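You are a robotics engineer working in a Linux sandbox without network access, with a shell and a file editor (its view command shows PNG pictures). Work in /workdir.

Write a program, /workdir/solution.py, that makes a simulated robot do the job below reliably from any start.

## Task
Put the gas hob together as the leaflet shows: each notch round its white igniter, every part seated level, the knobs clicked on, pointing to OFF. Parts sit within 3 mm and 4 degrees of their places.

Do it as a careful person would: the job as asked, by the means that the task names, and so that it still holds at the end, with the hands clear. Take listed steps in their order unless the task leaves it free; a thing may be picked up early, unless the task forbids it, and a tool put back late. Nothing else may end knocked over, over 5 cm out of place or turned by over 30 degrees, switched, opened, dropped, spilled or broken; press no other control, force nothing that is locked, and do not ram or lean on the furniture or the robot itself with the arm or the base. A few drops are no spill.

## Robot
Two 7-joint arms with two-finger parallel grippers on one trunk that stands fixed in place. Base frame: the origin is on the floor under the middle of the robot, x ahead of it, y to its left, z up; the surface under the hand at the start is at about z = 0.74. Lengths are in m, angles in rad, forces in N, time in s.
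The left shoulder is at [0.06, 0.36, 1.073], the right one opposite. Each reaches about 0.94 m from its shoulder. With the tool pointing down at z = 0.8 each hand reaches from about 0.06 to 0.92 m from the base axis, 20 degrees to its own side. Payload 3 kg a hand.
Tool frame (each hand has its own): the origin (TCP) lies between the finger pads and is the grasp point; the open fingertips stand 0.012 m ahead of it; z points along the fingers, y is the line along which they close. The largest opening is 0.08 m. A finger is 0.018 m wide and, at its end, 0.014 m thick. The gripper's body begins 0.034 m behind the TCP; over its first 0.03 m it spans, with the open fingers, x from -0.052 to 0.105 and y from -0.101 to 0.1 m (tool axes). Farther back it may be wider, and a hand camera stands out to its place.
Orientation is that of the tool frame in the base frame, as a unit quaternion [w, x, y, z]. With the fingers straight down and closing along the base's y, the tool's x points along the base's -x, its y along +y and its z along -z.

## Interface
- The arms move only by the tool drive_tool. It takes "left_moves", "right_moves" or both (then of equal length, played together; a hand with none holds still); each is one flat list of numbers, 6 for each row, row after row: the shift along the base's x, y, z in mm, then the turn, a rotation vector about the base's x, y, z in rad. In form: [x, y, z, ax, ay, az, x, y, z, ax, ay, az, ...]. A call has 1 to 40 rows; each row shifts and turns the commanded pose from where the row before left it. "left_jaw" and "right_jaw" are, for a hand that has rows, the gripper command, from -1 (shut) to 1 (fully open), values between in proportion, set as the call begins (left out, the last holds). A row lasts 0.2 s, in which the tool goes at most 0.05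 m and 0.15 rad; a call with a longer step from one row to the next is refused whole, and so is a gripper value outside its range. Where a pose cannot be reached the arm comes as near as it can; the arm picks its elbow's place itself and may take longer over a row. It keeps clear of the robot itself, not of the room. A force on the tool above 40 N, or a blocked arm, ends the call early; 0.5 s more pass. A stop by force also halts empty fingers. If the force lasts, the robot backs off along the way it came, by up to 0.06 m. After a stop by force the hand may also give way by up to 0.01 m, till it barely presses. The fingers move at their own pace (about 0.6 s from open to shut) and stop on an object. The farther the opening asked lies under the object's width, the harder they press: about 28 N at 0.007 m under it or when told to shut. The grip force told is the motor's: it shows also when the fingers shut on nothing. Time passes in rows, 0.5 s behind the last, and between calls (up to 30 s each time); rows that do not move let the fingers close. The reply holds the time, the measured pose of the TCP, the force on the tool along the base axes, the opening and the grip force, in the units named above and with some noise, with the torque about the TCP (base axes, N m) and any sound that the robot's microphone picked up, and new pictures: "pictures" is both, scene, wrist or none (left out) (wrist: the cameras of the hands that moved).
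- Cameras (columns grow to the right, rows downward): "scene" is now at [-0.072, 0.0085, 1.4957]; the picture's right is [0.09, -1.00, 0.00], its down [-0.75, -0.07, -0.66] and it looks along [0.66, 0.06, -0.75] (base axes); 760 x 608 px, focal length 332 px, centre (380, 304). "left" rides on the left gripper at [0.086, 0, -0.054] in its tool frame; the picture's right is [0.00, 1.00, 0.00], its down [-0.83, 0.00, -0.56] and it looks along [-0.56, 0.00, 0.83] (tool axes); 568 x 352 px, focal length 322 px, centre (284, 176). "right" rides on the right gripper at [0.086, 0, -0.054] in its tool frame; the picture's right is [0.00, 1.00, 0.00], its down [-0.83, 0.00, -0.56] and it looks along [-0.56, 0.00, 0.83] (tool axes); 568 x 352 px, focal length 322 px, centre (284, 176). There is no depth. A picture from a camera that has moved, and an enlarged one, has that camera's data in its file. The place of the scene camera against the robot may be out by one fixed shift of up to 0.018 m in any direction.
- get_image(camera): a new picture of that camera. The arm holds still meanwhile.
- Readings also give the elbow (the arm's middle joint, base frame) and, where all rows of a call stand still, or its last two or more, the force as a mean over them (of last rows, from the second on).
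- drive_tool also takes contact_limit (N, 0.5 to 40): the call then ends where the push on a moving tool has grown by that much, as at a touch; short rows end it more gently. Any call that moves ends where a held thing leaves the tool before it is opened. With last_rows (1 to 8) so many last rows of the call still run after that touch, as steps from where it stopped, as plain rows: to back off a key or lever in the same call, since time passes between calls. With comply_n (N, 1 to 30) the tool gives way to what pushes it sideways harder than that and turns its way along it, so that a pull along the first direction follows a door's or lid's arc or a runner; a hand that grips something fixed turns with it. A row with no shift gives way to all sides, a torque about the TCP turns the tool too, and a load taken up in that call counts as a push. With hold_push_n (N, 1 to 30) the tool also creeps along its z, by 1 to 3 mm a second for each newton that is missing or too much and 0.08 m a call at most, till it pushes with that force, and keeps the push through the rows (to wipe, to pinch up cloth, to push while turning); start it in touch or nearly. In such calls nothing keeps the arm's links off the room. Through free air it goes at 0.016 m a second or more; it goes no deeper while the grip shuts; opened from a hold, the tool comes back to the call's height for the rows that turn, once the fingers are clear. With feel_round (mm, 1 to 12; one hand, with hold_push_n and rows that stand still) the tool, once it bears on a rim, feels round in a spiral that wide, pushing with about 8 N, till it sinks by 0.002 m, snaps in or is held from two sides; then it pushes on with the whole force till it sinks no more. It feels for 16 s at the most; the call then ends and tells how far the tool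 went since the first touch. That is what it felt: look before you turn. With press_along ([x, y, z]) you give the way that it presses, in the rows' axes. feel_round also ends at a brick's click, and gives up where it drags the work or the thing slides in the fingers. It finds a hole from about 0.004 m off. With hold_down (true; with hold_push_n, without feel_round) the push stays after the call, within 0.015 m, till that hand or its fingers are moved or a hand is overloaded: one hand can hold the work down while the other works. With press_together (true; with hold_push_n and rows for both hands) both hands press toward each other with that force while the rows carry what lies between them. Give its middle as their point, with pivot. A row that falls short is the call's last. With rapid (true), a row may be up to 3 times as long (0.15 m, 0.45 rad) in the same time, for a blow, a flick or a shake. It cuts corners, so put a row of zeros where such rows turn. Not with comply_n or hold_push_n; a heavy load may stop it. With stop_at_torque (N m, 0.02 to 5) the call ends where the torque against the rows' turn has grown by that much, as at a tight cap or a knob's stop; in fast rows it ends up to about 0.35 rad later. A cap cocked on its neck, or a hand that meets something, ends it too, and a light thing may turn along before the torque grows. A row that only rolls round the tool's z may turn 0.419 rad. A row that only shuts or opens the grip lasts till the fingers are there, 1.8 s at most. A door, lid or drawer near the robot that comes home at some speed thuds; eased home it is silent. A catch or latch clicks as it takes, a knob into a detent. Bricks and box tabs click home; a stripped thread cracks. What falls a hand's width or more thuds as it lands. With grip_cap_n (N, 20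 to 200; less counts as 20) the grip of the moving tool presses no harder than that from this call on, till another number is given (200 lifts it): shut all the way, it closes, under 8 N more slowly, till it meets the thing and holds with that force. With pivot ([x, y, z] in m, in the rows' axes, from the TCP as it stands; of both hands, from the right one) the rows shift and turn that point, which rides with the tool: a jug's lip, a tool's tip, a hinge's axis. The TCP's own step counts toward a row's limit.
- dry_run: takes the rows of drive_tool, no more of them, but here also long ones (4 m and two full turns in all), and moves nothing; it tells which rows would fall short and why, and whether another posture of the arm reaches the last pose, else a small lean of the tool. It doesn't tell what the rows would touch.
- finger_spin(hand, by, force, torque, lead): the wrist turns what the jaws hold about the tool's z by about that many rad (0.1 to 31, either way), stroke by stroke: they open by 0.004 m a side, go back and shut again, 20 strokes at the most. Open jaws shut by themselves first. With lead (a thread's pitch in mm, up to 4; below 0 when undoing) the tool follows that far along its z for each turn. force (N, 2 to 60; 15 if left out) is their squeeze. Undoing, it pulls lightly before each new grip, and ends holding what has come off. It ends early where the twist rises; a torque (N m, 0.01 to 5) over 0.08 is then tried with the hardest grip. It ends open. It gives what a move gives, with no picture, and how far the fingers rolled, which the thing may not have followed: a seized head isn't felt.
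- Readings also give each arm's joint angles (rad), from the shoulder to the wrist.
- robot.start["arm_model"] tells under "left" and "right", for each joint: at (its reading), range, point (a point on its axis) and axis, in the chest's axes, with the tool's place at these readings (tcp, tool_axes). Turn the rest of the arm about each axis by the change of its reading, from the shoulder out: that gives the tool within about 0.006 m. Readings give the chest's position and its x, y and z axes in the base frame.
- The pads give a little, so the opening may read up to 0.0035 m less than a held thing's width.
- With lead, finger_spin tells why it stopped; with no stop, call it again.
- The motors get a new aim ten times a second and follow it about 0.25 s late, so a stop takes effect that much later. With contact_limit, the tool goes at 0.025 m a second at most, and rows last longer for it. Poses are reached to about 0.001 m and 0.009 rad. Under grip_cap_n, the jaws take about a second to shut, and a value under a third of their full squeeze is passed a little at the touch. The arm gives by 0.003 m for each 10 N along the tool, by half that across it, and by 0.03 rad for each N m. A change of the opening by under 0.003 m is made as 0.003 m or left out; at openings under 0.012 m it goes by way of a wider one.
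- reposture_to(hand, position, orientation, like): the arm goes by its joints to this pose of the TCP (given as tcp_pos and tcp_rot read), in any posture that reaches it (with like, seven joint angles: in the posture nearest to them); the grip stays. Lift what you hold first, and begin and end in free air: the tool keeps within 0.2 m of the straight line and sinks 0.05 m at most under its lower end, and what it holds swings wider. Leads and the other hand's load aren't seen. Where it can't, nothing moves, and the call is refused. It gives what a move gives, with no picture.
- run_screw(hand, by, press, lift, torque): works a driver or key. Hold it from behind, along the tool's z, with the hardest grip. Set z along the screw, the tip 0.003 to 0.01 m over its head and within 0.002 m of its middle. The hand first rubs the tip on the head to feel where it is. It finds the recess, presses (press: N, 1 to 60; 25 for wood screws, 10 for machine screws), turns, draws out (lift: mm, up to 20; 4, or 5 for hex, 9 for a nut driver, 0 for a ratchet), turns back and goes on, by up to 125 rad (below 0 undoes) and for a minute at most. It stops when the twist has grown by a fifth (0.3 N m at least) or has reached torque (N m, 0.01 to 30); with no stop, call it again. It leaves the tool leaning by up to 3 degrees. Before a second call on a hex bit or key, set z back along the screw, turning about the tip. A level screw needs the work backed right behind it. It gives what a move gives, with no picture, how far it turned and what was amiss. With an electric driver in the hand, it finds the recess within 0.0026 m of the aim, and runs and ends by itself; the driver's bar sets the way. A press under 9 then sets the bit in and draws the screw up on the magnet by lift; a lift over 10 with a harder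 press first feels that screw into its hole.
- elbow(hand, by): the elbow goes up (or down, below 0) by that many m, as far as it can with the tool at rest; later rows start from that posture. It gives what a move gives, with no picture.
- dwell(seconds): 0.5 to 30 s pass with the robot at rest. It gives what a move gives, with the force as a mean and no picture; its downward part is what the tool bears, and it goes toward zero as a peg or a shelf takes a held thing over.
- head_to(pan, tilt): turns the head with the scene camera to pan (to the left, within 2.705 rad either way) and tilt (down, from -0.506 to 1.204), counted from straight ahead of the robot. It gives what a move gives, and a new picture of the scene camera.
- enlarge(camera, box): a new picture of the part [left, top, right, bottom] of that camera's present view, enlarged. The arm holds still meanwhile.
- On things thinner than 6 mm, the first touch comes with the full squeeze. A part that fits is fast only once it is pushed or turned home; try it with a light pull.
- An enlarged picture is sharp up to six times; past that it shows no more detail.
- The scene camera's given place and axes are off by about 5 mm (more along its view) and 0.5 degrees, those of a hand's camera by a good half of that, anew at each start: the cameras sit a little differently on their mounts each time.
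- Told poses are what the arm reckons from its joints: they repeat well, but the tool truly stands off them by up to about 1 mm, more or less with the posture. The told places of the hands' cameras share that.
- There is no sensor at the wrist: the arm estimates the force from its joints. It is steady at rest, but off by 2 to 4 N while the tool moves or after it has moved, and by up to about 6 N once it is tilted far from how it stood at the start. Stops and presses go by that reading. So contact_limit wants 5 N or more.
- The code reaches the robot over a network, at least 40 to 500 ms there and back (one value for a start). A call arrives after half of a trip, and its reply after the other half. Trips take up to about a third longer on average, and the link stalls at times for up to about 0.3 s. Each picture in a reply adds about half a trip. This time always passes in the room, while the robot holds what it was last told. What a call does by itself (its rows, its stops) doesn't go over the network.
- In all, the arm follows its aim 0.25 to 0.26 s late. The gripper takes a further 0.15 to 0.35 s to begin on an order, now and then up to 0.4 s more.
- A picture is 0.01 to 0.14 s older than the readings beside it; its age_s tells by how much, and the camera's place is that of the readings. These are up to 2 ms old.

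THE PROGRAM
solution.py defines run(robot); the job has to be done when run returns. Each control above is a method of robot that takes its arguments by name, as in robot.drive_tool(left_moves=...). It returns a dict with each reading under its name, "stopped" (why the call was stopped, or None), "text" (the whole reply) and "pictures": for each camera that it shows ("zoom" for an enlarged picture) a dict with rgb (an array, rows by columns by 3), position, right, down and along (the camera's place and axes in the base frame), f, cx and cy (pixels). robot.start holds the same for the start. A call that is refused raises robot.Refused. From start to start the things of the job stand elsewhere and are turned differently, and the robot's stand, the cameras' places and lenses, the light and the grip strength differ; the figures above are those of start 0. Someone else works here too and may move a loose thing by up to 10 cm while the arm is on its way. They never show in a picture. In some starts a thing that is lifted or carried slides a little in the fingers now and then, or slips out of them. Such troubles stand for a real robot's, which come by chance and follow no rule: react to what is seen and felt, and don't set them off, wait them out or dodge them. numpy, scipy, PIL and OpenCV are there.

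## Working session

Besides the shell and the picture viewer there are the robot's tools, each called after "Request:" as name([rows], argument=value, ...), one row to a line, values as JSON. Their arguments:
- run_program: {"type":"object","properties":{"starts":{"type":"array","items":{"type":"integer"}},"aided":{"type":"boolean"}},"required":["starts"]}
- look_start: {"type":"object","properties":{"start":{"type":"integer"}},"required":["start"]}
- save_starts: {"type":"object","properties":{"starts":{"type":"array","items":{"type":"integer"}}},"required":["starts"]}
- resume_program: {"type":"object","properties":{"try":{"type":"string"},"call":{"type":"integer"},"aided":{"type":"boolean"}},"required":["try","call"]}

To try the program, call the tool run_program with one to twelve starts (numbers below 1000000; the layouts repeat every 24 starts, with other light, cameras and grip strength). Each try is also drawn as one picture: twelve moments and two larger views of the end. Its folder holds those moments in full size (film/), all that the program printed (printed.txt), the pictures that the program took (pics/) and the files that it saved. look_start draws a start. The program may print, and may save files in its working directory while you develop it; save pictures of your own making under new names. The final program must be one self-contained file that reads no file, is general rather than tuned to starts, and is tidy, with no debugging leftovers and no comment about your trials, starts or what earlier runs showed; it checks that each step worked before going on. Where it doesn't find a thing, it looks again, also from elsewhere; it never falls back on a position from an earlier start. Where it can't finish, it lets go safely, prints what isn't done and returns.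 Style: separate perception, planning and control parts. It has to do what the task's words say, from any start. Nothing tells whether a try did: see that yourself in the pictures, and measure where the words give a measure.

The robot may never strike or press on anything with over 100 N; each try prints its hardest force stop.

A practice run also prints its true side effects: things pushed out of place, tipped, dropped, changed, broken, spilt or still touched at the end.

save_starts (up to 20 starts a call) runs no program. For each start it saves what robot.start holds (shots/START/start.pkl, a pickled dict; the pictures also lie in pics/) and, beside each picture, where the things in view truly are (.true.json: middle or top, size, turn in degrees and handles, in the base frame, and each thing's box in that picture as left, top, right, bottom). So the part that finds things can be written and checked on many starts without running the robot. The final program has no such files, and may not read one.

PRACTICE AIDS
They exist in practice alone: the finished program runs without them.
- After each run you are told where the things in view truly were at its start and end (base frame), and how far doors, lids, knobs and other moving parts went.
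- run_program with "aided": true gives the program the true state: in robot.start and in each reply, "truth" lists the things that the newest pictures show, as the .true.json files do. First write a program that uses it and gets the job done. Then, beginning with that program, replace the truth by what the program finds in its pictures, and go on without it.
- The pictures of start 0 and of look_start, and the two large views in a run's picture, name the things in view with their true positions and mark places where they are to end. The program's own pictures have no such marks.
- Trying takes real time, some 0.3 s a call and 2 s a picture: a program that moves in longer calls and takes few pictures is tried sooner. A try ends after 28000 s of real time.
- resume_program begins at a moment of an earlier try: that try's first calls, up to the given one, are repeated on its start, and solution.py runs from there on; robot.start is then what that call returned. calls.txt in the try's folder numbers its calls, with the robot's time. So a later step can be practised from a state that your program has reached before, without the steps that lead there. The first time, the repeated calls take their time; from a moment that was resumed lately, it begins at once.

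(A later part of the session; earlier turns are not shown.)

```bash
cd /workdir && cat src/2_perception.py
```

```text
# ---------------------------------------------------------------------------
# Perception
# ---------------------------------------------------------------------------

SPREAD = np.r_[np.zeros((1, 6)), 2 * qmc.Halton(6, scramble=False).random(4000)[1:] - 1]


class View:
    """A picture and its camera; mount is the camera's true pose in its told frame."""

    def __init__(self, picture, mount, screens=()):
        u, _, vt = np.linalg.svd(np.c_[picture["right"], picture["down"], picture["along"]])
        self.told = shift(*picture["position"])
        self.told[:3, :3] = u @ vt
        self.pose = self.told @ mount
        self.f = picture["f"]
        self.centre = np.array([picture["cx"], picture["cy"]]) - 0.5
        self.rgb = picture["rgb"]
        self.size = np.array(self.rgb.shape[1::-1])
        self.screens = list(screens)
        self.log = np.log(cv2.GaussianBlur(self.rgb.astype(np.float32), (0, 0), 0.8) + 20)
        self.slope = [cv2.Sobel(self.log, -1, 1 - k, k, scale=1 / 8) for k in (0, 1)]
        self.grain = float(np.median(np.linalg.norm(self.slope[0][::3, ::3], axis=-1)))

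    @property
    def eye(self):
        return self.pose[:3, 3]

    def project(self, points):
        """The pixels and depths of points."""
        local = (points - self.eye) @ self.pose[:3, :3]
        depth = np.maximum(local[..., 2], 1e-3)
        return self.centre + self.f * local[..., :2] / depth[..., None], depth

    def frames(self, pixels, border=2):
        return ((pixels >= border) & (pixels < self.size - 1 - border)).all(-1)

    def sees(self, points, screens=()):
        """Which points are in the picture and behind none of the (shape, pose) screens."""
        seen = self.frames(self.project(points)[0])
        for shape, pose in [*screens, *self.screens]:
            back = inverse(pose)
            seen[seen] = ~shape.hides(apply(back, points[seen]), apply(back, self.eye))
        return seen


def sample(image, pixels):
    pixels = pixels.astype(np.float32)
    return cv2.remap(image, pixels[..., 0], pixels[..., 1], cv2.INTER_LINEAR,
                     borderMode=cv2.BORDER_REPLICATE)


class EdgeProbe:
    """The picture's edges near those of a shape, searched square to each of the latter."""

    def __init__(self, view, shape, pose, screens, span):
        points = apply(pose, shape.points)
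        self.seen = view.sees(points, screens) & shape.shown(apply(inverse(pose), view.eye))
        points = points[self.seen]
        pixels, depth = view.project(points)
        ahead = points + 0.1 * MM * shape.tangents[self.seen] @ pose[:3, :3].T
        along = view.project(ahead)[0] - pixels
        along /= np.linalg.norm(along, axis=1, keepdims=True) + 1e-12
        across = along[:, ::-1] * [1, -1]
        self.pixel = depth / view.f
        slant = ((pixels - view.centre) * across).sum(1) / view.f
        normal = np.c_[across, -slant] @ view.pose[:3, :3].T
        self.jacobian = np.c_[normal, np.cross(points - pose[:3, 3], normal)]
        self.offsets = np.zeros((len(points), 0))
        self.weights = np.zeros((len(points), 0))
        if len(points):
            self.find_edges(view, pixels, along, across, span)

    def find_edges(self, view, pixels, along, across, span):
        reach = int(np.clip(span / np.median(self.pixel), 3, 150)) + 1
        line = pixels[:, None] + np.arange(-reach, reach + 1)[:, None] * across[:, None]
        gx, gy = [sum(sample(slope, line + k * along[:, None]) for k in (-1.5, 0, 1.5)) / 3
                  for slope in view.slope]
        square, askew = [np.linalg.norm(gx * way[:, None, :1] + gy * way[:, None, 1:], axis=-1)
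                         for way in (across, along)]
        left, middle, right = square[:, :-2], square[:, 1:-1], square[:, 2:]
        strength = np.maximum(middle - 1.5 * askew[:, 1:-1] - 1.5 * view.grain, 0)
        strength *= (middle > left) & (middle >= right) & view.frames(line[:, 1:-1])
        fraction = 0.5 * (right - left) / np.maximum(2 * middle - left - right, 1e-9)
        best = np.argsort(-strength, axis=1)[:, :8]
        place = best + 1 - reach + np.take_along_axis(fraction.clip(-0.5, 0.5), best, 1)
        strength = np.take_along_axis(strength, best, 1)
        self.offsets = place * self.pixel[:, None]
        self.weights = strength / (strength + 0.01 + 2 * view.grain)

    def affinity(self, step, width):
        """How well each found edge matches its model edge, once that has moved by step."""
        miss = self.offsets - (self.jacobian @ step)[:, None]
        width = np.maximum(width, 0.8 * self.pixel)[:, None]
        return self.weights * np.exp(-0.5 * (miss / width) ** 2), miss, width

    def scores(self, steps, width):
        """The summed match for each of many steps."""
        if not self.offsets.size:
            return np.zeros(len(steps))
        pitch = width / 2
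        count = int((abs(self.jacobian) @ abs(steps).max(0)).max() / pitch) + 2
        miss = self.offsets[:, :, None] - np.arange(-count, count + 1) * pitch
        width = np.maximum(width, 0.8 * self.pixel)[:, None, None]
        table = (self.weights[:, :, None] * np.exp(-0.5 * (miss / width) ** 2)).max(1)
        moves = (np.rint(self.jacobian @ batch.T / pitch).astype(int)
                 for batch in np.array_split(steps, 20))
        return np.concatenate([np.take_along_axis(table, one + count, 1).sum(0) for one in moves])


@dataclass
class Fit:
    pose: np.ndarray
    quality: float
    share: float
    turn_seen: bool = True


def descend(probes, step, drift, freedom, widths):
    """Improves a step so that the probes match better; drift is what has been moved before."""
    for width in np.repeat(widths, 5):
        normal, pull = np.diag(freedom ** -2.0), -(drift + step) / freedom ** 2
        for probe in probes:
            match, miss, blur = probe.affinity(step, width)
            match *= 0.2 / (match.sum(1, keepdims=True) + 0.3) / blur ** 2
            normal += probe.jacobian.T @ (probe.jacobian * match.sum(1)[:, None])
            pull += probe.jacobian.T @ (match * miss).sum(1)
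        step = step + np.linalg.solve(normal, pull)
    return step


def fit(shape, pose, views, freedom, screens=()):
    """Moves the pose until the shape's edges lie on those in the views.

    freedom gives, for each of the six ways to move (base axes), by how much the given pose
    is apt to be off; twice that is searched. The quality tells how well the visible edges
    matched, the share how many are visible.
    """
    freedom = np.maximum(freedom, 1e-7)
    travel = 2 * freedom * [1, 1, 1, *[shape.radius] * 3]
    width = 0.3 * MM
    while np.prod(1 + 1.3 * travel / width) > len(SPREAD):
        width *= 1.1
    probes = [EdgeProbe(view, shape, pose, screens, np.linalg.norm(travel)) for view in views]
    steps = 2 * freedom * SPREAD
    score = sum(probe.scores(steps, width) for probe in probes)
    fits = []
    for _ in range(5):
        step = steps[score.argmax()]
        score[abs((steps - step) * travel / (2 * freedom)).max(1) < 2 * width] = -1
        step = descend(probes, step, np.zeros(6), freedom, (width, width / 2))
        fits.append(polish(shape, nudged(pose, step), pose, views, freedom, screens, width))
    return max(fits, key=lambda one: one.quality * np.sqrt(one.share) * (
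        1 - 0.01 * np.sum((difference(one.pose, pose) / freedom) ** 2)))


def polish(shape, pose, first, views, freedom, screens, width):
    probes = [EdgeProbe(view, shape, pose, screens, 2 * width) for view in views]
    step = descend(probes, np.zeros(6), difference(pose, first), freedom,
                   np.geomspace(width / 2, 0.12 * MM, 3))
    match = np.concatenate([probe.affinity(step, 0.3 * MM)[0].max(1, initial=0)
                            for probe in probes])
    share = np.any([probe.seen for probe in probes], axis=0)[~shape.rounded].mean()
    return Fit(nudged(pose, step), float(match.mean()) if len(match) else 0.0, float(share))


class EdgeMap:
    """The edges of some views, laid out on level planes over a rectangle (low to high)."""

    def __init__(self, views, low, high, pitch):
        self.views, self.pitch = views, pitch
        ticks = [np.arange(low[k], high[k], pitch) for k in (0, 1)]
        self.cells = np.stack(np.meshgrid(*ticks, 0.0, indexing="ij"), -1)[:, :, 0]
        self.images = []
        for view in views:
            pixel = np.linalg.norm(self.cells.mean((0, 1)) + TABLE_GUESS * UP - view.eye) / view.f
            self.images.append(cv2.GaussianBlur(view.log, (0, 0), 0.3 * pitch / pixel))
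        self.layers = {}

    def layer(self, z):
        """Edge strength times the cosine and the sine of twice the edge's direction."""
        key = round(z / self.pitch * 2)
        if key not in self.layers:
            field, count = np.zeros((*self.cells.shape[:2], 2), np.float32), 0
            for view, image in zip(self.views, self.images):
                pixels = view.project(self.cells + z * UP)[0]
                gx, gy = np.gradient(sample(image, pixels), axis=(0, 1))
                xx, yy, xy = (gx * gx).sum(-1), (gy * gy).sum(-1), (gx * gy).sum(-1)
                inside = view.frames(pixels, 4)[..., None]
                field += inside * np.stack([yy - xx, -2 * xy], -1) / (xx + yy + 0.005)[..., None]
                count = count + inside
            field /= np.maximum(count, 1)
            self.layers[key] = cv2.split(cv2.GaussianBlur(field, (0, 0), 0.6))
        return self.layers[key]

    @staticmethod
    def outline(shape):
        """The points and tangents of the level edges that show from above."""
        used = (abs(shape.tangents[:, 2]) < 0.5) & shape.shown(5 * UP)
        return shape.points[used], shape.tangents[used]

    def match(self, shape, poses):
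        """How well the edges match the shape at each of the poses."""
        points, tangents = (part[::len(part) // 150 + 1] for part in self.outline(shape))
        ways = tangents @ poses[:, :3, :3].swapaxes(1, 2)
        angle = 2 * np.arctan2(ways[..., 1], ways[..., 0])
        i, j, k = np.rint((apply(poses, points) - self.cells[0, 0]) / self.pitch).astype(int).T
        stack = np.array([self.layer(level * self.pitch) for level in range(k.min(), k.max() + 1)])
        field = stack[k - k.min(), :, i.clip(0, stack.shape[2] - 1), j.clip(0, stack.shape[3] - 1)]
        return (field[..., 0] * np.cos(angle.T) + field[..., 1] * np.sin(angle.T)).mean(0)

    def response(self, shape, z, yaw):
        """For each cell, how well the edges match the shape if it stood there."""
        points, tangents = (apply(turn(z=yaw), part) for part in self.outline(shape))
        angle = 2 * np.arctan2(tangents[:, 1], tangents[:, 0])
        cells = np.rint(points / self.pitch).astype(int)
        half, total = abs(cells[:, :2]).max(), 0
        for level in np.unique(cells[:, 2]):
            here = cells[:, 2] == level
            for field, weights in zip(self.layer(z + level * self.pitch),
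                                      (np.cos(angle), np.sin(angle))):
                kernel = np.zeros((2 * half + 1, 2 * half + 1), np.float32)
                np.add.at(kernel, tuple(cells[here, :2].T + half), weights[here])
                total += cv2.filter2D(field, -1, kernel, borderType=cv2.BORDER_CONSTANT)
        return total / len(points)

    def candidates(self, shape, z, yaws, count):
        """The likeliest poses of a shape that stands level at height z."""
        responses = np.array([self.response(shape, z, yaw) for yaw in yaws])
        best = responses.max(0)
        peaks = np.argwhere((best == ndimage.maximum_filter(best, 15)) & (best > 0.08))
        peaks = sorted(map(tuple, peaks), key=lambda cell: -best[cell])[:count]
        return [shift(*self.cells[i, j, :2], z) @ turn(z=yaws[responses[:, i, j].argmax()])
                for i, j in peaks]


def freedom_of(across, height, tilt, yaw):
    """The freedom of a fit, from mm and degrees."""
    return np.array([across * MM, across * MM, height * MM, tilt * DEG, tilt * DEG, yaw * DEG])


LEVEL, ASKEW = freedom_of(2, 0.4, 0.3, 1.5), freedom_of(3, 3.5, 4, 3)


def has_tone(kind, pose, views, screens):
    """Whether the top face of a part there has the colour of its kind, or is out of sight."""
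    angle = np.arange(16) * (kind.period if kind.square else FULL / 16)
    radius, height = np.array(kind.face) * MM
    points = apply(pose, np.c_[radius * np.cos(angle), radius * np.sin(angle), 0 * angle + height])
    colours = np.concatenate([
        sample(view.log, view.project(points)[0][None])[0, view.sees(points, screens)]
        for view in views])
    if len(colours) < 2 or kind.tone == "mirror":
        return True
    red, _, blue = np.median(colours, axis=0)
    return red - blue > 0.6 if kind.tone == "brass" else red - blue < 0.45


def read_turn(kind, pose, views, screens):
    """The pose turned so that the part's mark lies on the one in the views, or None."""
    yaws = np.arange(-kind.period / 2, kind.period / 2, 1.5 * DEG)
    marks, left = kind.mark.repeated(yaws), kind.mark.points[:, 1] > 0
    score = np.zeros(len(yaws))
    for view in views:
        probe = EdgeProbe(view, marks, pose, [(kind.shape, pose), *screens], 1.5 * MM)
        match = np.zeros(len(marks.points))
        match[probe.seen] = probe.affinity(np.zeros(6), 0.6 * MM)[0].max(1, initial=0)
        match = match.reshape(len(yaws), -1)
        score = np.maximum(score, np.sqrt(match[:, left].mean(1) * match[:, ~left].mean(1)))
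    score -= np.median(score)
    best = score.argmax()
    rival = score[abs(wrapped(yaws - yaws[best], kind.period)) > 25 * DEG].max()
    return pose @ turn(z=yaws[best]) if score[best] > max(0.15, 1.3 * rival) else None


def measure(kind, pose, views, screens, level=None, askew=None):
    """Fits a part to the views, with its turn where that shows.

    It is taken to be level, unless the freedom askew gives a clearly better fit.
    """
    found = None
    for start, freedom in ((levelled(pose), level), (pose, askew)):
        if freedom is not None:
            one = fit(kind.shape, start, views, freedom * [1, 1, 1, 1, 1, kind.square], screens)
            if found is None or one.quality > 1.1 * found.quality + 0.02:
                found = one
    if found.share < 0.12 or not has_tone(kind, found.pose, views, screens):
        found.quality = 0.0
    if kind.mark is not None and found.quality > 0.2:
        turned = read_turn(kind, found.pose, views, screens)
        found.turn_seen = turned is not None
        if found.turn_seen:
            found.pose = polish(kind.shape.marked(kind.mark), turned, turned, views,
                                freedom_of(0.3, 0.1, 0.1, 3), screens, 1.5 * MM).pose
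    return found


def find_hob(views):
    """The hob's pose as the views have it, which may be some cm off, or None."""
    edges, shape = EdgeMap(views, *WORKTOP, 6 * MM), HOB.marked(plate_rim_shape())
    found = [fit(shape, pose, views, freedom_of(10, 12, 0.5, 1))
             for pose in edges.candidates(shape, TABLE_GUESS + PLATE[2] * MM,
                                          np.arange(-45, 46, 2.5) * DEG, 2)]
    best = max(found, key=lambda one: one.quality, default=None)
    if best is None or best.quality < 0.3:
        return None
    return fit(shape, best.pose, views, freedom_of(3, 3, 0.4, 0.4)).pose


def find_leaflet(views, hob):
    """The leaflet's pose; if it doesn't show, it is taken to stand right behind the hob."""
    behind, screens = hob @ shift(PLATE[0] * MM, 0, -PLATE[2] * MM), [(HOB, hob)]
    best = max((fit(LEAFLET, behind @ shift(0.1) @ turn(z=yaw * DEG), views,
                    freedom_of(65, 1, 0.2, 3), screens) for yaw in range(-24, 25, 12)),
               key=lambda one: one.quality)
    best = fit(LEAFLET, best.pose, views, freedom_of(6, 2, 0.3, 1), screens)
    return levelled(best.pose) if best.quality > 0.5 else behind @ shift(0.02)


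def find_parts(world, kinds, views, low, high):
    """Adds to the world the missing parts of these kinds that stand in the rectangle."""
    fine, coarse = EdgeMap(views, low, high, 2 * MM), EdgeMap(views, low, high, 5 * MM)
    for kind in sorted(kinds, key=lambda kind: -kind.shape.radius):
        edges, yaws = (coarse, np.arange(-45, 45, 3) * DEG) if kind.square else (fine, [0.0])
        freedom = freedom_of(edges.pitch / MM, 0.7, 0.2, 1.5)
        for level in (world.table, world.hob[2, 3]):
            if not world.missing(kind):
                break
            found = [measure(kind, pose, views, world.solids(near=pose), freedom)
                     for pose in edges.candidates(kind.shape, level, yaws, 12)
                     if world.has_room(kind, pose)]
            for one in sorted(found, key=lambda one: -one.quality):
                if (one.quality > 0.45 and one.share > 0.2 and world.missing(kind)
                        and world.has_room(kind, one.pose)):
                    world.parts.append(Part(kind, one.pose))


def find_fallen(world, lost, views, radius):
    """Looks round where a part was lost for it, either way up, on whatever is there.

    A fit counts for less where it would float over what is there or sink into it.
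    """
    relief, best, best_rating = Relief(world), None, 0.0
    for kind in filter(None, (lost.kind.proper, UPTURNED.get(lost.kind.proper))):
        found = find_lying(world, relief, kind, lost.pose, views, radius)
        if found and found.quality > 0.38:
            gap = abs(relief.clearance(found.pose, underside(kind.shape), 0))
            rating = found.quality * np.interp(gap, [1 * MM, 4 * MM], [1, 0.78])
            if rating > best_rating:
                best, best_rating = Part(kind, found.pose, strayed=True), rating
    return best


def find_lying(world, relief, kind, site, views, radius):
    """The best fit of a part that has come to rest within a radius of the site, or None."""
    centre = site[:2, 3]
    pitch, yaws = (6 * MM, np.arange(0, 90, 6) * DEG) if kind.square else (3 * MM, [0.0])
    spots = lattice(*[np.arange(-radius, radius, pitch)] * 2)
    spots = centre + spots[np.hypot(*spots.T) < radius]
    poses = np.concatenate([relief.resting(kind.shape, spots, yaw) for yaw in yaws])
    margin = radius + kind.shape.radius
    match = EdgeMap(views, centre - margin, centre + margin, pitch).match(kind.shape, poses)
    guesses = spread_out(poses, -match, 3 * pitch, 8) + [
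        world.hob @ place.pose for place in PLACES
        if place.kind is kind and distance(world.hob @ place.pose, site) < radius]
    loose = freedom_of(pitch / MM, 3.5, 0.2 / kind.shape.radius, 3)
    found = [measure(kind, pose, views, world.solids(near=pose), askew=loose) for pose in guesses]
    found = [one for one in found if not any(
        np.linalg.norm(difference(part.pose, one.pose)[:3]) < 6 * MM
        and abs(part.kind.shape.radius - kind.shape.radius) < 8 * MM for part in world.parts)]
    best = max(found, key=lambda one: one.quality, default=None)
    return best and measure(kind, best.pose, views, world.solids(near=best.pose),
                            freedom_of(2, 2, 0.3, 1), freedom_of(2, 2, 3, 1))


def hob_offset(world, views, screens):
    """What moves the hob from where it is thought to be to where these views have it."""
    found = fit(HOB, world.hob, views, freedom_of(1.3, 0.6, 0.1, 0.1), screens)
    return found.pose @ inverse(world.hob) if found.quality > 0.25 else np.eye(4)


class Seating:
    """How a part sits in a place. Offset and lean count in shares of what the job allows."""

    def __init__(self, world, part, place, views):
        kind, site = part.kind, world.hob @ place.pose
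        goal = hob_offset(world, views, world.solids(near=site)[1:]) @ site
        found = measure(kind, goal, views, world.solids(part, near=site), LEVEL, ASKEW)
        self.pose, self.miss = found.pose, difference(goal, found.pose)
        self.seen, self.gone = found.quality > 0.3, found.quality < 0.15 and found.share > 0.3
        self.offset = np.hypot(*self.miss[:2]) / (3 * MM)
        self.lean = max(abs(self.miss[2]) / (3 * MM),
                        tilt_of(self.pose) / min(4 * DEG, 2 * MM / kind.shape.radius))
        self.twist = bool(kind.period) * abs(self.miss[5]) / ((1.6 if kind.square else 3) * DEG)

    def within(self, share):
        return self.seen and max(self.offset, self.lean, self.twist) < share


def solve_mount(views, hob, spot, plate_height):
    """A hand camera's mount and the hob's pose, from views of one spot of the plate.

    The views are from different turns of the wrist; the plate's height was felt.
    """
    fits = [fit(HOB, hob, [view], freedom_of(5, 5, 0.3, 0.3)) for view in views]
    fits = [fit(HOB, one.pose, [view], freedom_of(1.5, 1.5, 0.3, 0.3))
            for one, view in zip(fits, views)]
    seen = [(view.told, inverse(view.pose) @ one.pose @ spot)
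            for one, view in zip(fits, views) if one.quality > 0.25]

    def poses(x):
        return nudged(np.eye(4), x[:6]), nudged(hob @ spot, x[6:])

    def errors(x):
        mount, site = poses(x)
        misses = [difference(told @ mount @ local, site) / freedom_of(0.15, 0.15, 0.1, 0.1)
                  for told, local in seen]
        return np.r_[np.concatenate(misses), x[:6] / freedom_of(4, 4, 0.3, 0.3),
                     site[2, :2] / (0.15 * DEG), (site[2, 3] - plate_height) / (0.2 * MM)]

    if len(seen) < 2:
        return None
    mount, site = poses(least_squares(errors, np.zeros(12), x_scale=0.01).x)
    return mount, levelled(site) @ inverse(spot)


@dataclass(eq=False)
class Part:
    kind: Kind
    pose: np.ndarray
    place: Place = None
    strayed: bool = False


class World:
    """What is known of the hob, the leaflet and the parts."""

    def __init__(self, hob, leaflet):
        self.hob, self.leaflet, self.parts, self.lost = hob, leaflet, [], []

    @property
    def table(self):
        return self.hob[2, 3] - PLATE[2] * MM

    def missing(self, kind):
        return (sum(place.kind is kind.proper for place in PLACES)
                - sum(part.kind.proper is kind.proper for part in self.parts))

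    def part_at(self, place):
        return next((part for part in self.parts if part.place is place), None)

    def loose(self, kind):
        return [part for part in self.parts if part.kind.proper is kind and part.place is None]

    def litter(self, place):
        """The loose parts that lie on the hob at a place or close by it, the highest first."""
        room = apply(self.hob @ place.pose, footprint(place.kind.shape))[:, :2]
        return [part for part in sorted(self.parts, key=lambda part: -part.pose[2, 3])
                if part.place is None and part.pose[2, 3] > self.table + 25 * MM
                and cdist(room, apply(part.pose, footprint(part.kind.shape))[:, :2]).min() < 0.015]

    def on_top(self, part):
        """Whether no placed part sits on it."""
        return not any(other.place and other.place.base is part.place is not None
                       for other in self.parts)

    def lose(self, part):
        """Notes that a part isn't where it was thought to be."""
        if part in self.parts:
            self.parts.remove(part)
            self.lost.append(part)

    def loosen(self, part, seating):
        """Notes that a part doesn't sit in its place."""
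        part.place, part.strayed = None, True
        if seating.seen:
            part.pose = seating.pose
        else:
            self.lose(part)

    def solids(self, *without, near=None):
        """The (shape, pose) of everything, or of what is near enough to hide a thing."""
        parts = [(part.kind.shape, part.pose) for part in self.parts if part not in without
                 and (near is None or distance(part.pose, near) < 0.25)]
        return [(HOB, self.hob), *parts] + [(LEAFLET, self.leaflet)] * (near is None)

    def has_room(self, kind, pose):
        """Whether a loose part could stand there, on the plate or on the table."""
        local = abs(apply(inverse(self.hob), pose[:3, 3]))
        on_plate = (local[:2] < np.array(PLATE[:2]) * MM).all()
        return on_plate == (local[2] < PLATE[2] / 2 * MM) and all(
            distance(part.pose, pose) > 0.6 * (kind.shape.radius + part.kind.shape.radius)
            for part in self.parts)


@lru_cache
def top_image(shape):
    half = int(shape.radius / MM) + 120 * (shape is LEAFLET) + 8
    ticks = np.arange(-half, half + 1) * MM
    top = shape.span(np.stack(np.meshgrid(ticks, ticks), -1))[1]
    return np.maximum(top, -1).astype(np.float32)


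@lru_cache
def footprint(shape):
    """Points under a part, on the plane of its foot."""
    ticks = np.arange(-150, 151, 6) * MM
    points = lattice(ticks, ticks, [0.0])
    outline = cv2.convexHull((shape.points[:, :2] / MM).astype(np.float32))
    inside = [cv2.pointPolygonTest(outline, tuple(point[:2] / MM), True) > -2 for point in points]
    return points[inside]


@lru_cache
def underside(shape):
    """Points on the faces that a part can come to rest on."""
    ticks = np.arange(-150, 151, 4) * MM
    points = lattice(ticks, ticks)
    points = np.c_[points, shape.span(points)[0]]
    levels = [points[points[:, 2].round(3) == z] for z in np.unique(points[:, 2].round(3))[:-1]]
    return np.concatenate([level[::len(level) // 90 + 1] for level in levels])


class Relief:
    """The height of the things on the table, in cells of a millimetre."""

    LOW, SIZE = np.array([0.0, -1.1]), (1500, 2400)

    def __init__(self, world, *without):
        height = np.full(self.SIZE[::-1], world.table, np.float32)
        for shape, pose in world.solids(*without):
            image = top_image(shape)
            half = len(image) // 2
            warp = cv2.getRotationMatrix2D((half, half), -np.degrees(yaw_of(pose)), 1)
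            top = cv2.warpAffine(image, warp, image.shape, flags=cv2.INTER_NEAREST, borderValue=-1)
            x, y = np.rint((pose[:2, 3] - self.LOW) / MM).astype(int) - half
            window = height[y:y + len(top), x:x + len(top)]
            foot = pose[2, 3] + shape.radius * np.sin(tilt_of(pose))
            np.maximum(window, top[:len(window), :window.shape[1]] + foot, out=window)
        self.maps = {margin: cv2.dilate(height, cv2.getStructuringElement(
            cv2.MORPH_ELLIPSE, (2 * margin + 1,) * 2)) for margin in (0, 4, 10)}

    def heights(self, points, margin):
        """The height of the highest thing within margin mm of each point."""
        cells = np.rint((points[..., :2] - self.LOW) / MM).astype(int)
        cells = cells.clip(0, np.array(self.SIZE) - 1)
        return self.maps[margin][cells[..., 1], cells[..., 0]]

    def clearance(self, poses, points, margin):
        """For each pose, how high its points pass over all that is within margin mm of them."""
        placed = apply(poses, points)
        return (placed[..., 2] - self.heights(placed, margin)).min(-1)

    def resting(self, shape, spots, yaw):
        """For each spot, the pose in which a shape lies lowest with its middle over that spot."""
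        tilts = lattice(*[np.sinh(np.linspace(-2, 2, 13)) * 11 * DEG] * 2)
        turns = np.array([turn(*tilt) @ turn(z=yaw) for tilt in tilts])
        poses = np.array([shift(*spot) for spot in spots])
        depth = np.array([self.clearance(poses @ one, underside(shape), 0) for one in turns])
        poses = poses @ turns[depth.argmax(0)]
        poses[:, 2, 3] = -depth.max(0)
        return poses
```

```bash
cd /workdir && cat src/3_planning.py src/4_control.py
```

```text
# ---------------------------------------------------------------------------
# Planning
# ---------------------------------------------------------------------------

DOWN = turn(y=np.pi)
FINGERTIP = 12 * MM
HAND_CAMERA, HAND_CAMERA_AXIS = np.array([0.086, 0.0, -0.054]), np.array([-0.56, 0.0, 0.83])
LOOKING_DISTANCE = 0.07
HANDOVER = shift(0.55, 0.0, 1.0)


def finger_points(openings):
    """Points on the fingers at each of the openings (mm), in the tool frame."""
    one = np.r_[lattice(np.linspace(-9, 9, 7), np.linspace(0, 13.3, 7), [12]),
                lattice([-9, 9], [0, 7, 13.5], [6, 0, -6, -14]),
                lattice([-10, -5, 0, 5, 10], [17], [-10]),
                lattice([-11, -5, 0, 5, 11], [21, 26], [-20])]
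    return np.concatenate([(one + [0, opening / 2, 0]) * [1, side, 1]
                           for opening in openings for side in (-1, 1)]) * MM


BODY_POINTS = np.r_[lattice([-21, -7, 7, 21], np.linspace(-102, 102, 15), [-34]),
                    lattice([-31, 31], np.linspace(-102, 102, 15), [-50]),
                    lattice([60, 74, 87, 100, 112], [-15, 0, 15], [-46]),
                    lattice([-52], [-20, 0, 20], [-60]),
                    lattice([-55, 0, 55], [-55, 0, 55], [-110, -170, -230])] * MM
HAND_POINTS = np.r_[BODY_POINTS, finger_points((0, 40, 80))]


def crowding(relief, poses, grip):
    """The cost of having the hand at each pose; infinite where it would hit something."""
    fingers = finger_points((grip.width, grip.free))
    tight, loose, wide = (relief.clearance(poses, fingers, margin) for margin in relief.maps)
    body = relief.clearance(poses, BODY_POINTS, 10)
    cost = (30.0 * (tight < -0.7 * MM) + 2.0 * (loose < -0.7 * MM) + 0.5 * (wide < -0.7 * MM)
            + 2 * np.clip(1 - body / (20 * MM), 0, 1))
    return np.where((tight > -4 * MM) & (body > 4 * MM), cost, np.inf)


class Reach:
    """Where an arm can hold its tool with the elbow up."""

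    UPPER, LOWER, LINK, TOOL = 0.3266, 0.3928, 0.088, 0.207

    def __init__(self, model, chest):
        points = np.array(model["point"])
        self.shoulder = chest + points[0]
        link, tool = points[6] - points[5], np.eye(4)
        tool[:3, :3] = np.transpose(model["tool_axes"])
        roll = yaw_of(tool @ DOWN) - np.arctan2(link[1], link[0])
        limits = roll + model["axis"][6][2] * (np.array(model["range"][6]) - model["at"][6])
        self.mid_roll, self.roll_range = limits.mean(), np.ptp(limits) / 2

    def stretch(self, poses):
        """How far the poses are from the shoulder, seen from above."""
        return distance(poses, shift(*self.shoulder))

    def bearing(self, pose):
        return np.arctan2(*(pose[:3, 3] - self.shoulder)[1::-1])

    def strain(self, poses):
        """The cost of each pose to the arm; infinite where it is out of reach."""
        ahead, along = -poses[..., :3, 0], poses[..., :3, 2]
        flange = poses[..., :3, 3] - self.TOOL * along - self.shoulder
        out = unit(flange * [1, 1, 0])
        link = unit(out - dot(out, along) * along)
        wrist = flange - self.LINK * link
        span = np.sqrt(dot(wrist, wrist))
        corner = (self.LOWER ** 2 + span ** 2 - self.UPPER ** 2) / (2 * self.LOWER * span)
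        pitch = np.arccos(corner.clip(-1, 1)) - np.arcsin(wrist[..., 2:] / span) + 12.1 * DEG
        forearm = out * np.cos(pitch) - UP * np.sin(pitch)
        bend, aside = dot(forearm, link), np.cross(along, link)
        link = unit(np.maximum(bend, 0.4) * link + dot(forearm, aside) * aside)
        span = np.linalg.norm(flange - self.LINK * link, axis=-1)
        roll = np.arctan2(-dot(np.cross(link, ahead), along), dot(link, ahead))[..., 0]
        spare = self.roll_range - abs(wrapped(roll - self.mid_roll))
        bend = bend[..., 0]
        possible = (span > 0.225) & (span < 0.7165) & (spare > 10 * DEG) & (bend > -0.35)
        cost = ((np.maximum(span - 0.67, 0) / 0.025) ** 2 + np.maximum(1 - spare / (60 * DEG), 0)
                + 5 * np.maximum(-bend, 0))
        return np.where(possible, cost, np.inf)

    def heading(self, pose):
        """The tool's turn about the vertical, counted within the range of the wrist."""
        middle = self.bearing(pose) + self.mid_roll
        return middle + wrapped(yaw_of(pose @ DOWN) - middle)

    def allows(self, start, goal):
        """Whether the straight way between two poses stays within reach."""
        return np.isfinite(self.strain(self.sweep(start, goal, 16))).all()

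    def at_handover(self, tool, heading):
        """For a tool pose in a part's frame: an upright pose beside the hand-over, and the pose
        there, on its side with the part's foot towards the other arm."""
        side = np.sign(self.shoulder[1])
        tool = turn(z=side * heading - yaw_of(tool @ DOWN)) @ tool
        return HANDOVER @ shift(y=0.25 * side) @ tool, HANDOVER @ turn(x=-side * QUARTER) @ tool

    def sweep(self, start, goal, count):
        """Poses along a straight line; the tool turns the way round that the wrist allows."""
        first, last = self.heading(start), self.heading(goal)
        base = turn(z=-first) @ start
        lean = difference(turn(z=-last) @ goal, base)[3:]
        poses = np.array([turn(z=first + share * (last - first)) @ turn(*share * lean) @ base
                          for share in np.linspace(0, 1, count)])
        poses[:, :3, 3] = np.linspace(start[:3, 3], goal[:3, 3], count)
        return poses


def route(reach, relief, start, goal, points, margin):
    """Corners of a way up, across and down on which the points clear everything by margin."""
    way = reach.sweep(raised(start, goal[2, 3] - start[2, 3]), goal, 60)
    over = raised(goal, max(0.0, margin - relief.clearance(way, points, 10).min()))
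    return [raised(start, max(0.0, over[2, 3] - start[2, 3])), over, goal]


def grip_pose(grip, offset, lean):
    """A tool pose, in the part's frame, that holds a part with a grip."""
    height = grip.tips * MM + FINGERTIP * np.cos(lean) + 9 * MM * abs(np.sin(lean))
    return shift(0, offset * MM, height) @ turn(y=lean) @ DOWN


@lru_cache
def grip_poses(grip):
    """All the ways to hold a part with a grip."""
    leans = [lean for lean in np.array([0, 8, 15, 22, 30, 38, 45]) * DEG if lean <= grip.lean]
    return np.array([turn(z=yaw) @ grip_pose(grip, offset, lean)
                     for yaw in np.arange(0, FULL - DEG, grip.step)
                     for offset in {grip.offset, -grip.offset}
                     for lean in {*leans, *np.negative(leans)}])


def variants(kind, pose):
    """The pose at each of the turns in which the part serves as well."""
    return np.array([pose @ turn(z=yaw)
                     for yaw in np.arange(0, FULL - DEG, kind.period or 15 * DEG)])


def hover_over(grasp):
    """The pose from which the hand's camera looks at what lies at the grasp."""
    return grasp @ shift(z=-LOOKING_DISTANCE)


@dataclass
class Move:
    """One carry: the tool takes the part at tool (in the part's frame) and sets it at goal."""
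    cost: float
    side: str
    part: Part
    grip: Grip
    tool: np.ndarray
    goal: np.ndarray
    place: Place = None

    @property
    def grasp(self):
        return self.part.pose @ self.tool


class Planner:
    """Chooses arms, grips and viewpoints; it shuns the grasps that have failed."""

    RELAY_COST = 5.0

    def __init__(self, world, reaches):
        self.world, self.reaches, self.failed, self.freed = world, reaches, [], None

    def nearer_side(self, pose):
        return min(self.reaches, key=lambda side: self.reaches[side].stretch(pose))

    def pose_costs(self, side, relief, poses, grip):
        cost = self.reaches[side].strain(poses)
        possible = np.isfinite(cost)
        cost[possible] += crowding(relief, poses[possible], grip)
        for pose in self.failed:
            alike = abs(poses - pose)[..., :3, :3].max((-1, -2)) < 0.45
            cost += 3.0 * (alike & (distance(poses, pose) < 0.02))
        return cost

    def carry(self, part, goal, relief):
        """The cheapest way for one arm to bring the part to the goal, or None."""
        return cheapest(self.carry_by(side, grip, part, goal, relief)
                        for side in self.reaches for grip in part.kind.grips)

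    def carry_by(self, side, grip, part, goal, relief):
        kind, reach, tools = part.kind, self.reaches[side], grip_poses(grip)
        starts, goals = part.pose @ tools, variants(kind, goal)
        taking = (np.arccos(np.clip(-tools[:, 2, 2], -1, 1)) / (20 * DEG)) ** 2
        taking += 0.3 * kind.grips.index(grip) + self.pose_costs(side, relief, starts, grip)
        if kind.period == FULL:
            taking += (1 + tools[:, 0, 0]) * (0.1 if kind is KNOB else 1.5)
        usable = np.argsort(taking)[:min(np.isfinite(taking).sum(), 120)]
        ends = goals[:, None] @ tools[usable]
        total = taking[usable] + self.pose_costs(side, relief, ends, grip)
        total += 0.1 * (2 - starts[usable, 1, 1] - ends[..., 1, 1])
        for flat in np.argsort(total, axis=None)[:min(np.isfinite(total).sum(), 60)]:
            i, j = np.unravel_index(flat, total.shape)
            start, end = starts[usable[j]], ends[i, j]
            top = max(start[2, 3], end[2, 3]) + 0.035
            if (reach.allows(raised(start, top - start[2, 3]), raised(end, top - end[2, 3]))
                    and np.isfinite(reach.strain(hover_over(start)))):
                return Move(total[i, j], side, part, grip, tools[usable[j]], goals[i])
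        return None

    def free_spots(self, kind, relief, yaw):
        """Poses on the plate or on the table, among the work, where a part can stand clear."""
        hob = self.world.hob
        spots = np.array([hob @ shift(x, y) @ turn(z=yaw - yaw_of(hob)) for x, y
                          in lattice(np.arange(-0.2, 0.3, 0.01), np.arange(-0.6, 0.6, 0.01))])
        edge = (abs((inverse(hob) @ spots)[:, :2, 3]) - np.array(PLATE[:2]) * MM).max(1)
        spots[edge > 0, 2, 3] = self.world.table
        inset = spots[:, 0, 3] - hob[0, 3] + PLATE[0] * MM + 0.03
        spots = spots[(abs(edge) > 0.72 * kind.shape.radius) & (inset > kind.shape.radius)]
        return spots[relief.clearance(spots, footprint(kind.shape), 4) > -0.5 * MM]

    def relay(self, part, goal, relief):
        """The first of two carries that bring the part to the goal, or None."""
        spots = self.free_spots(part.kind, relief, yaw_of(goal))
        arms = [self.reaches[self.nearer_side(pose)] for pose in (part.pose, goal)]
        rating = (distance(spots, part.pose) + distance(spots, goal)
                  + 5 * np.maximum(np.max([arm.stretch(spots) for arm in arms], axis=0) - 0.7, 0)
                  + 0.2 * (relief.clearance(spots, footprint(part.kind.shape), 10) < -MM))
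        moves = []
        for spot in spread_out(spots, rating, 0.06, 8):
            first = self.carry(part, spot, relief)
            second = first and self.carry(Part(part.kind, first.goal), goal, relief)
            if second:
                first.cost += second.cost + self.RELAY_COST
                moves.append(first)
        return cheapest(moves)

    def bring(self, part, place, *ignored):
        """The next move on a part's way to its place, or None."""
        relief, goal = Relief(self.world, part, *ignored), self.world.hob @ place.pose
        if part.kind.righted:
            return self.carry(part, HANDOVER, relief)
        direct = self.carry(part, goal, relief)
        if direct:
            direct.place = place
            if direct.cost < self.RELAY_COST:
                return direct
        return cheapest([direct, self.relay(part, goal, relief)])

    def put_aside(self, part, keep_clear, gap=0.12):
        """A move that takes a part to a free spot, a gap away from a pose, or None."""
        relief = Relief(self.world, part)
        spots = self.free_spots(part.kind, relief, yaw_of(part.pose))
        spots = spots[distance(spots, keep_clear) > part.kind.shape.radius + gap]
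        return cheapest(self.carry(part, spot, relief)
                        for spot in spread_out(spots, distance(spots, part.pose), 0.06, 8))

    def next_move(self, place):
        """The next move towards filling a place; it may first clear the way. None if none."""
        world, site = self.world, self.world.hob @ place.pose
        freed, self.freed = self.freed, None
        if freed in world.parts and (move := self.put_aside(freed, freed.pose)):
            return move
        covers = [part for later in PLACES[PLACES.index(place):] for part in world.parts
                  if part.place is later and distance(part.pose, site) < 0.02]
        if covers:
            return self.put_aside(covers[-1], site)
        wanted, litter = world.loose(place.kind), world.litter(place)
        at_hand = [part for part in litter if part in wanted][:1]
        for part in litter:
            if part not in at_hand and (
                    move := self.put_aside(part, site, place.kind.shape.radius + 0.05)):
                return move
        for parts in (at_hand, [part for part in wanted if part.strayed], wanted):
            if move := cheapest(self.bring(part, place) for part in parts):
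                return move
        return self.make_room(wanted, place)

    def make_room(self, wanted, place):
        """A move that takes away what keeps the hand from one of the wanted parts, or None."""
        world = self.world
        for part in wanted:
            for other in sorted(world.parts, key=lambda one: distance(one.pose, part.pose))[1:7]:
                if (world.on_top(other) and self.bring(part, place, other)
                        and (move := self.put_aside(other, part.pose))):
                    self.freed = other.place and part
                    return move
        return None

    def resting_spots(self, side, part, grip, tool):
        """Free spots for a held part, the nearest first."""
        relief = Relief(self.world, part)
        spots = self.free_spots(part.kind, relief, yaw_of(part.pose))
        cost = (self.pose_costs(side, relief, spots @ tool, grip) + 10 * distance(spots, part.pose)
                + 2 * (relief.clearance(spots, footprint(part.kind.shape), 10) < -MM))
        return spread_out(spots, cost, 0.1, 5)

    def viewpoints(self, target, range_, count):
        """Sides and tool poses from which a hand's camera sees the target, well apart."""
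        yaws = np.arange(-180, 180, 15) * DEG
        back = shift(*-HAND_CAMERA - range_ * HAND_CAMERA_AXIS)
        poses = np.array([shift(*target[:3, 3]) @ turn(z=yaw) @ DOWN @ back for yaw in yaws])
        side = self.nearer_side(target)
        cost = self.reaches[side].strain(poses) + 0.3 * abs(yaws)
        cost[Relief(self.world).clearance(poses, HAND_POINTS, 10) < 15 * MM] = np.inf
        chosen = []
        while len(chosen) < count and np.isfinite(cost).any():
            chosen.append((side, poses[cost.argmin()]))
            cost[abs(wrapped(yaws - yaws[cost.argmin()])) < 70 * DEG] = np.inf
        return chosen


def cheapest(moves):
    return min(filter(None, moves), key=lambda move: move.cost, default=None)


# ---------------------------------------------------------------------------
# Control
# ---------------------------------------------------------------------------

class Setback(Exception):
    """A step didn't go as planned; the job looks again and has another go."""


class Link:
    """The robot's controls; keeps the latest readings and the sounds heard."""

    def __init__(self, robot):
        self.robot, self.readings, self.sounds = robot, dict(robot.start), ""

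    def call(self, control, **arguments):
        try:
            reply = getattr(self.robot, control)(**arguments)
        except self.robot.Refused as refusal:
            raise Setback(f"{control} was refused: {refusal}") from None
        self.readings.update(reply)
        self.sounds += str(reply.get("heard") or "")
        return reply

    def enlarged(self, camera, left, top, width, size):
        """An enlarged picture of a box of that width, moved into the picture if need be."""
        width = int(np.clip(width, size[0] / 6, size[0]))
        height = round(width * size[1] / size[0])
        left, top = int(np.clip(left, 0, size[0] - width)), int(np.clip(top, 0, size[1] - height))
        reply = self.call("enlarge", camera=camera, box=[left, top, left + width, top + height])
        return reply["pictures"]["zoom"]


class Head:
    def __init__(self, link):
        self.link, self.mount = link, np.eye(4)

    def turn_by(self, pan, tilt):
        """Turns the head that far from how it stood at the start."""
        first = self.link.robot.start["head pan, tilt"]
        self.link.call("head_to", pan=first[0] + pan, tilt=first[1] + tilt)

    def correct(self, views, seen, true):
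        """Sets the camera and its views right, given where they show a thing and where it is."""
        self.mount = inverse(views[0].told) @ true @ inverse(seen) @ views[0].pose
        for view in views:
            view.pose = view.told @ self.mount

    def overview(self):
        return View(self.link.call("get_image", camera="scene")["pictures"]["scene"], self.mount)

    def survey(self, low, high, z):
        """Enlarged views that cover a rectangle at height z."""
        view = self.overview()
        corners = view.project(lattice(*zip(low, high), [z]))[0].clip(0, view.size)
        first, extent = corners.min(0), np.ptp(corners, axis=0)
        tile = view.size * 0.75 * view.f / view.size[0]
        starts = [first[k] + (np.linspace(0, extent[k] - tile[k], count) if count > 1
                              else np.array([extent[k] - tile[k]]) / 2)
                  for k, count in enumerate(np.ceil(extent / tile).astype(int))]
        return [View(self.link.enlarged("scene", left, top, tile[0], view.size), self.mount)
                for left, top in lattice(*starts)]


class Arm:
    ROW_TURN, MOST_ROWS, WIDEST, GIVE = 0.13, 40, 80, 0.4 * MM

    def __init__(self, link, side):
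        self.link, self.side, self.mount = link, side, np.eye(4)
        start = link.robot.start
        self.reach = Reach(start["arm_model"][side], np.array(start["chest position"]))

    def reading(self, name):
        return np.array(self.link.readings[f"{self.side}_{name}"])

    @property
    def pose(self):
        pose = shift(*self.reading("tcp_pos"))
        pose[:3, :3] = Rotation.from_quat(np.roll(self.reading("tcp_rot"), -1)).as_matrix()
        return pose

    @property
    def opening(self):
        """In mm."""
        return float(self.reading("opening")) / MM

    def drive(self, rows, opening=None, **options):
        """Plays rows of six numbers (m and rad), till they end or a call is stopped."""
        if opening is not None:
            options[f"{self.side}_jaw"] = float(np.clip(2 * opening / self.WIDEST - 1, -1, 1))
        rows = np.reshape(rows, (-1, 6)) / [MM, MM, MM, 1, 1, 1]
        for first in range(0, len(rows), self.MOST_ROWS):
            options[f"{self.side}_moves"] = rows[first:first + self.MOST_ROWS].ravel().tolist()
            reply = self.link.call("drive_tool", **options)
            if reply["stopped"]:
                break
        return reply

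    def rows(self, start, goal, stride):
        step = difference(goal, start)
        swing = abs(self.reach.heading(goal) - self.reach.heading(start))
        count = max(np.linalg.norm(step[:3]) / stride,
                    (swing + np.linalg.norm(step[3:5])) / self.ROW_TURN,
                    np.linalg.norm(step[3:]) / self.ROW_TURN)
        poses = self.reach.sweep(start, goal, int(count) + 2)
        return [difference(after, before) for before, after in zip(poses, poses[1:])]

    def go(self, *corners, stride=40 * MM, opening=None):
        """Moves through free air, with a short rest at each corner."""
        rows, start = [], self.pose
        for corner in corners:
            if abs(difference(corner, start)).max() > 1e-4 or corner is corners[-1]:
                rows += [*self.rows(start, corner, stride), np.zeros(6)]
                start = corner
        stopped = self.drive(rows, opening)["stopped"]
        miss = difference(corners[-1], self.pose)
        if stopped or np.linalg.norm(miss[:3]) > 6 * MM or np.linalg.norm(miss[3:]) > 3 * DEG:
            raise Setback(f"the {self.side} hand didn't arrive: {stopped or 'out of reach'}")

    def rise_to(self, height, stride):
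        """Goes straight up to that height, as far as the arm can."""
        start = self.pose
        if start[2, 3] < height:
            self.drive(self.rows(start, raised(start, height - start[2, 3]), stride))

    def ease(self, step):
        """Lifts what stands in its seat just clear of it, and shifts it by a small step."""
        self.drive([[0, 0, 0.5 * MM, 0, 0, 0], [*step, 0, 0, 0, 0], np.zeros(6)])

    def settle(self, goal):
        """Corrects what a move has left over."""
        for _ in range(3):
            miss = difference(goal, self.pose)
            if np.linalg.norm(miss[:2]) < 0.3 * MM and np.linalg.norm(miss[3:]) < 0.2 * DEG:
                break
            self.go(goal, stride=10 * MM)

    def approach(self, goal, slow=6 * MM, limit=7, creep=1.2 * MM):
        """Moves to the goal, slowly at the end, unless a touch ends the move; tells if one did."""
        start = self.pose
        back = difference(start, goal)
        near = nudged(goal, back * min(1, slow / np.linalg.norm(back[:3])))
        rows = self.rows(start, near, 5 * MM) + self.rows(near, goal, creep)
        return bool(self.drive(rows, contact_limit=limit)["stopped"])

    def press(self, force):
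        """Pushes down with that force on what the tool touches, and eases off again."""
        start = self.pose
        depth = 8 * MM + force * self.GIVE
        if not self.approach(raised(start, -depth), slow=depth, limit=force):
            left = depth - (start[2, 3] - self.pose[2, 3])
            self.drive(np.tile([0, 0, left / 4, 0, 0, 0], 4))

    def set_fingers(self, opening):
        """A stop halts the fingers, so the order is then given once more."""
        if self.drive(np.zeros(18), opening)["stopped"]:
            self.drive(np.zeros(18), opening)

    @property
    def twist(self):
        """The roll of the upper arm; it is small as long as the elbow is up."""
        return abs(self.reading("joint angles")[2])

    def raise_elbow(self):
        if self.twist > 25 * DEG:
            self.link.call("elbow", hand=self.side, by=0.2)

    def untwist(self, goal):
        """Goes by the joints to an upright pose high over the table, with the elbow up."""
        start = self.link.robot.start
        like = np.array(start[f"{self.side}_joint angles"])
        sense = start["arm_model"][self.side]["axis"][0][2]
        like[[0, 6]] = sense * self.reach.bearing(goal)
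        like[[2, 4]] = 0
        orientation = np.roll(Rotation.from_matrix(goal[:3, :3]).as_quat(), 1)
        self.link.call("reposture_to", hand=self.side, position=goal[:3, 3].tolist(),
                       orientation=orientation.tolist(), like=like.tolist())

    def look(self):
        picture = self.link.call("get_image", camera=self.side)["pictures"][self.side]
        return View(picture, self.mount, [(hand_shape(self.opening * MM), self.pose)])
```

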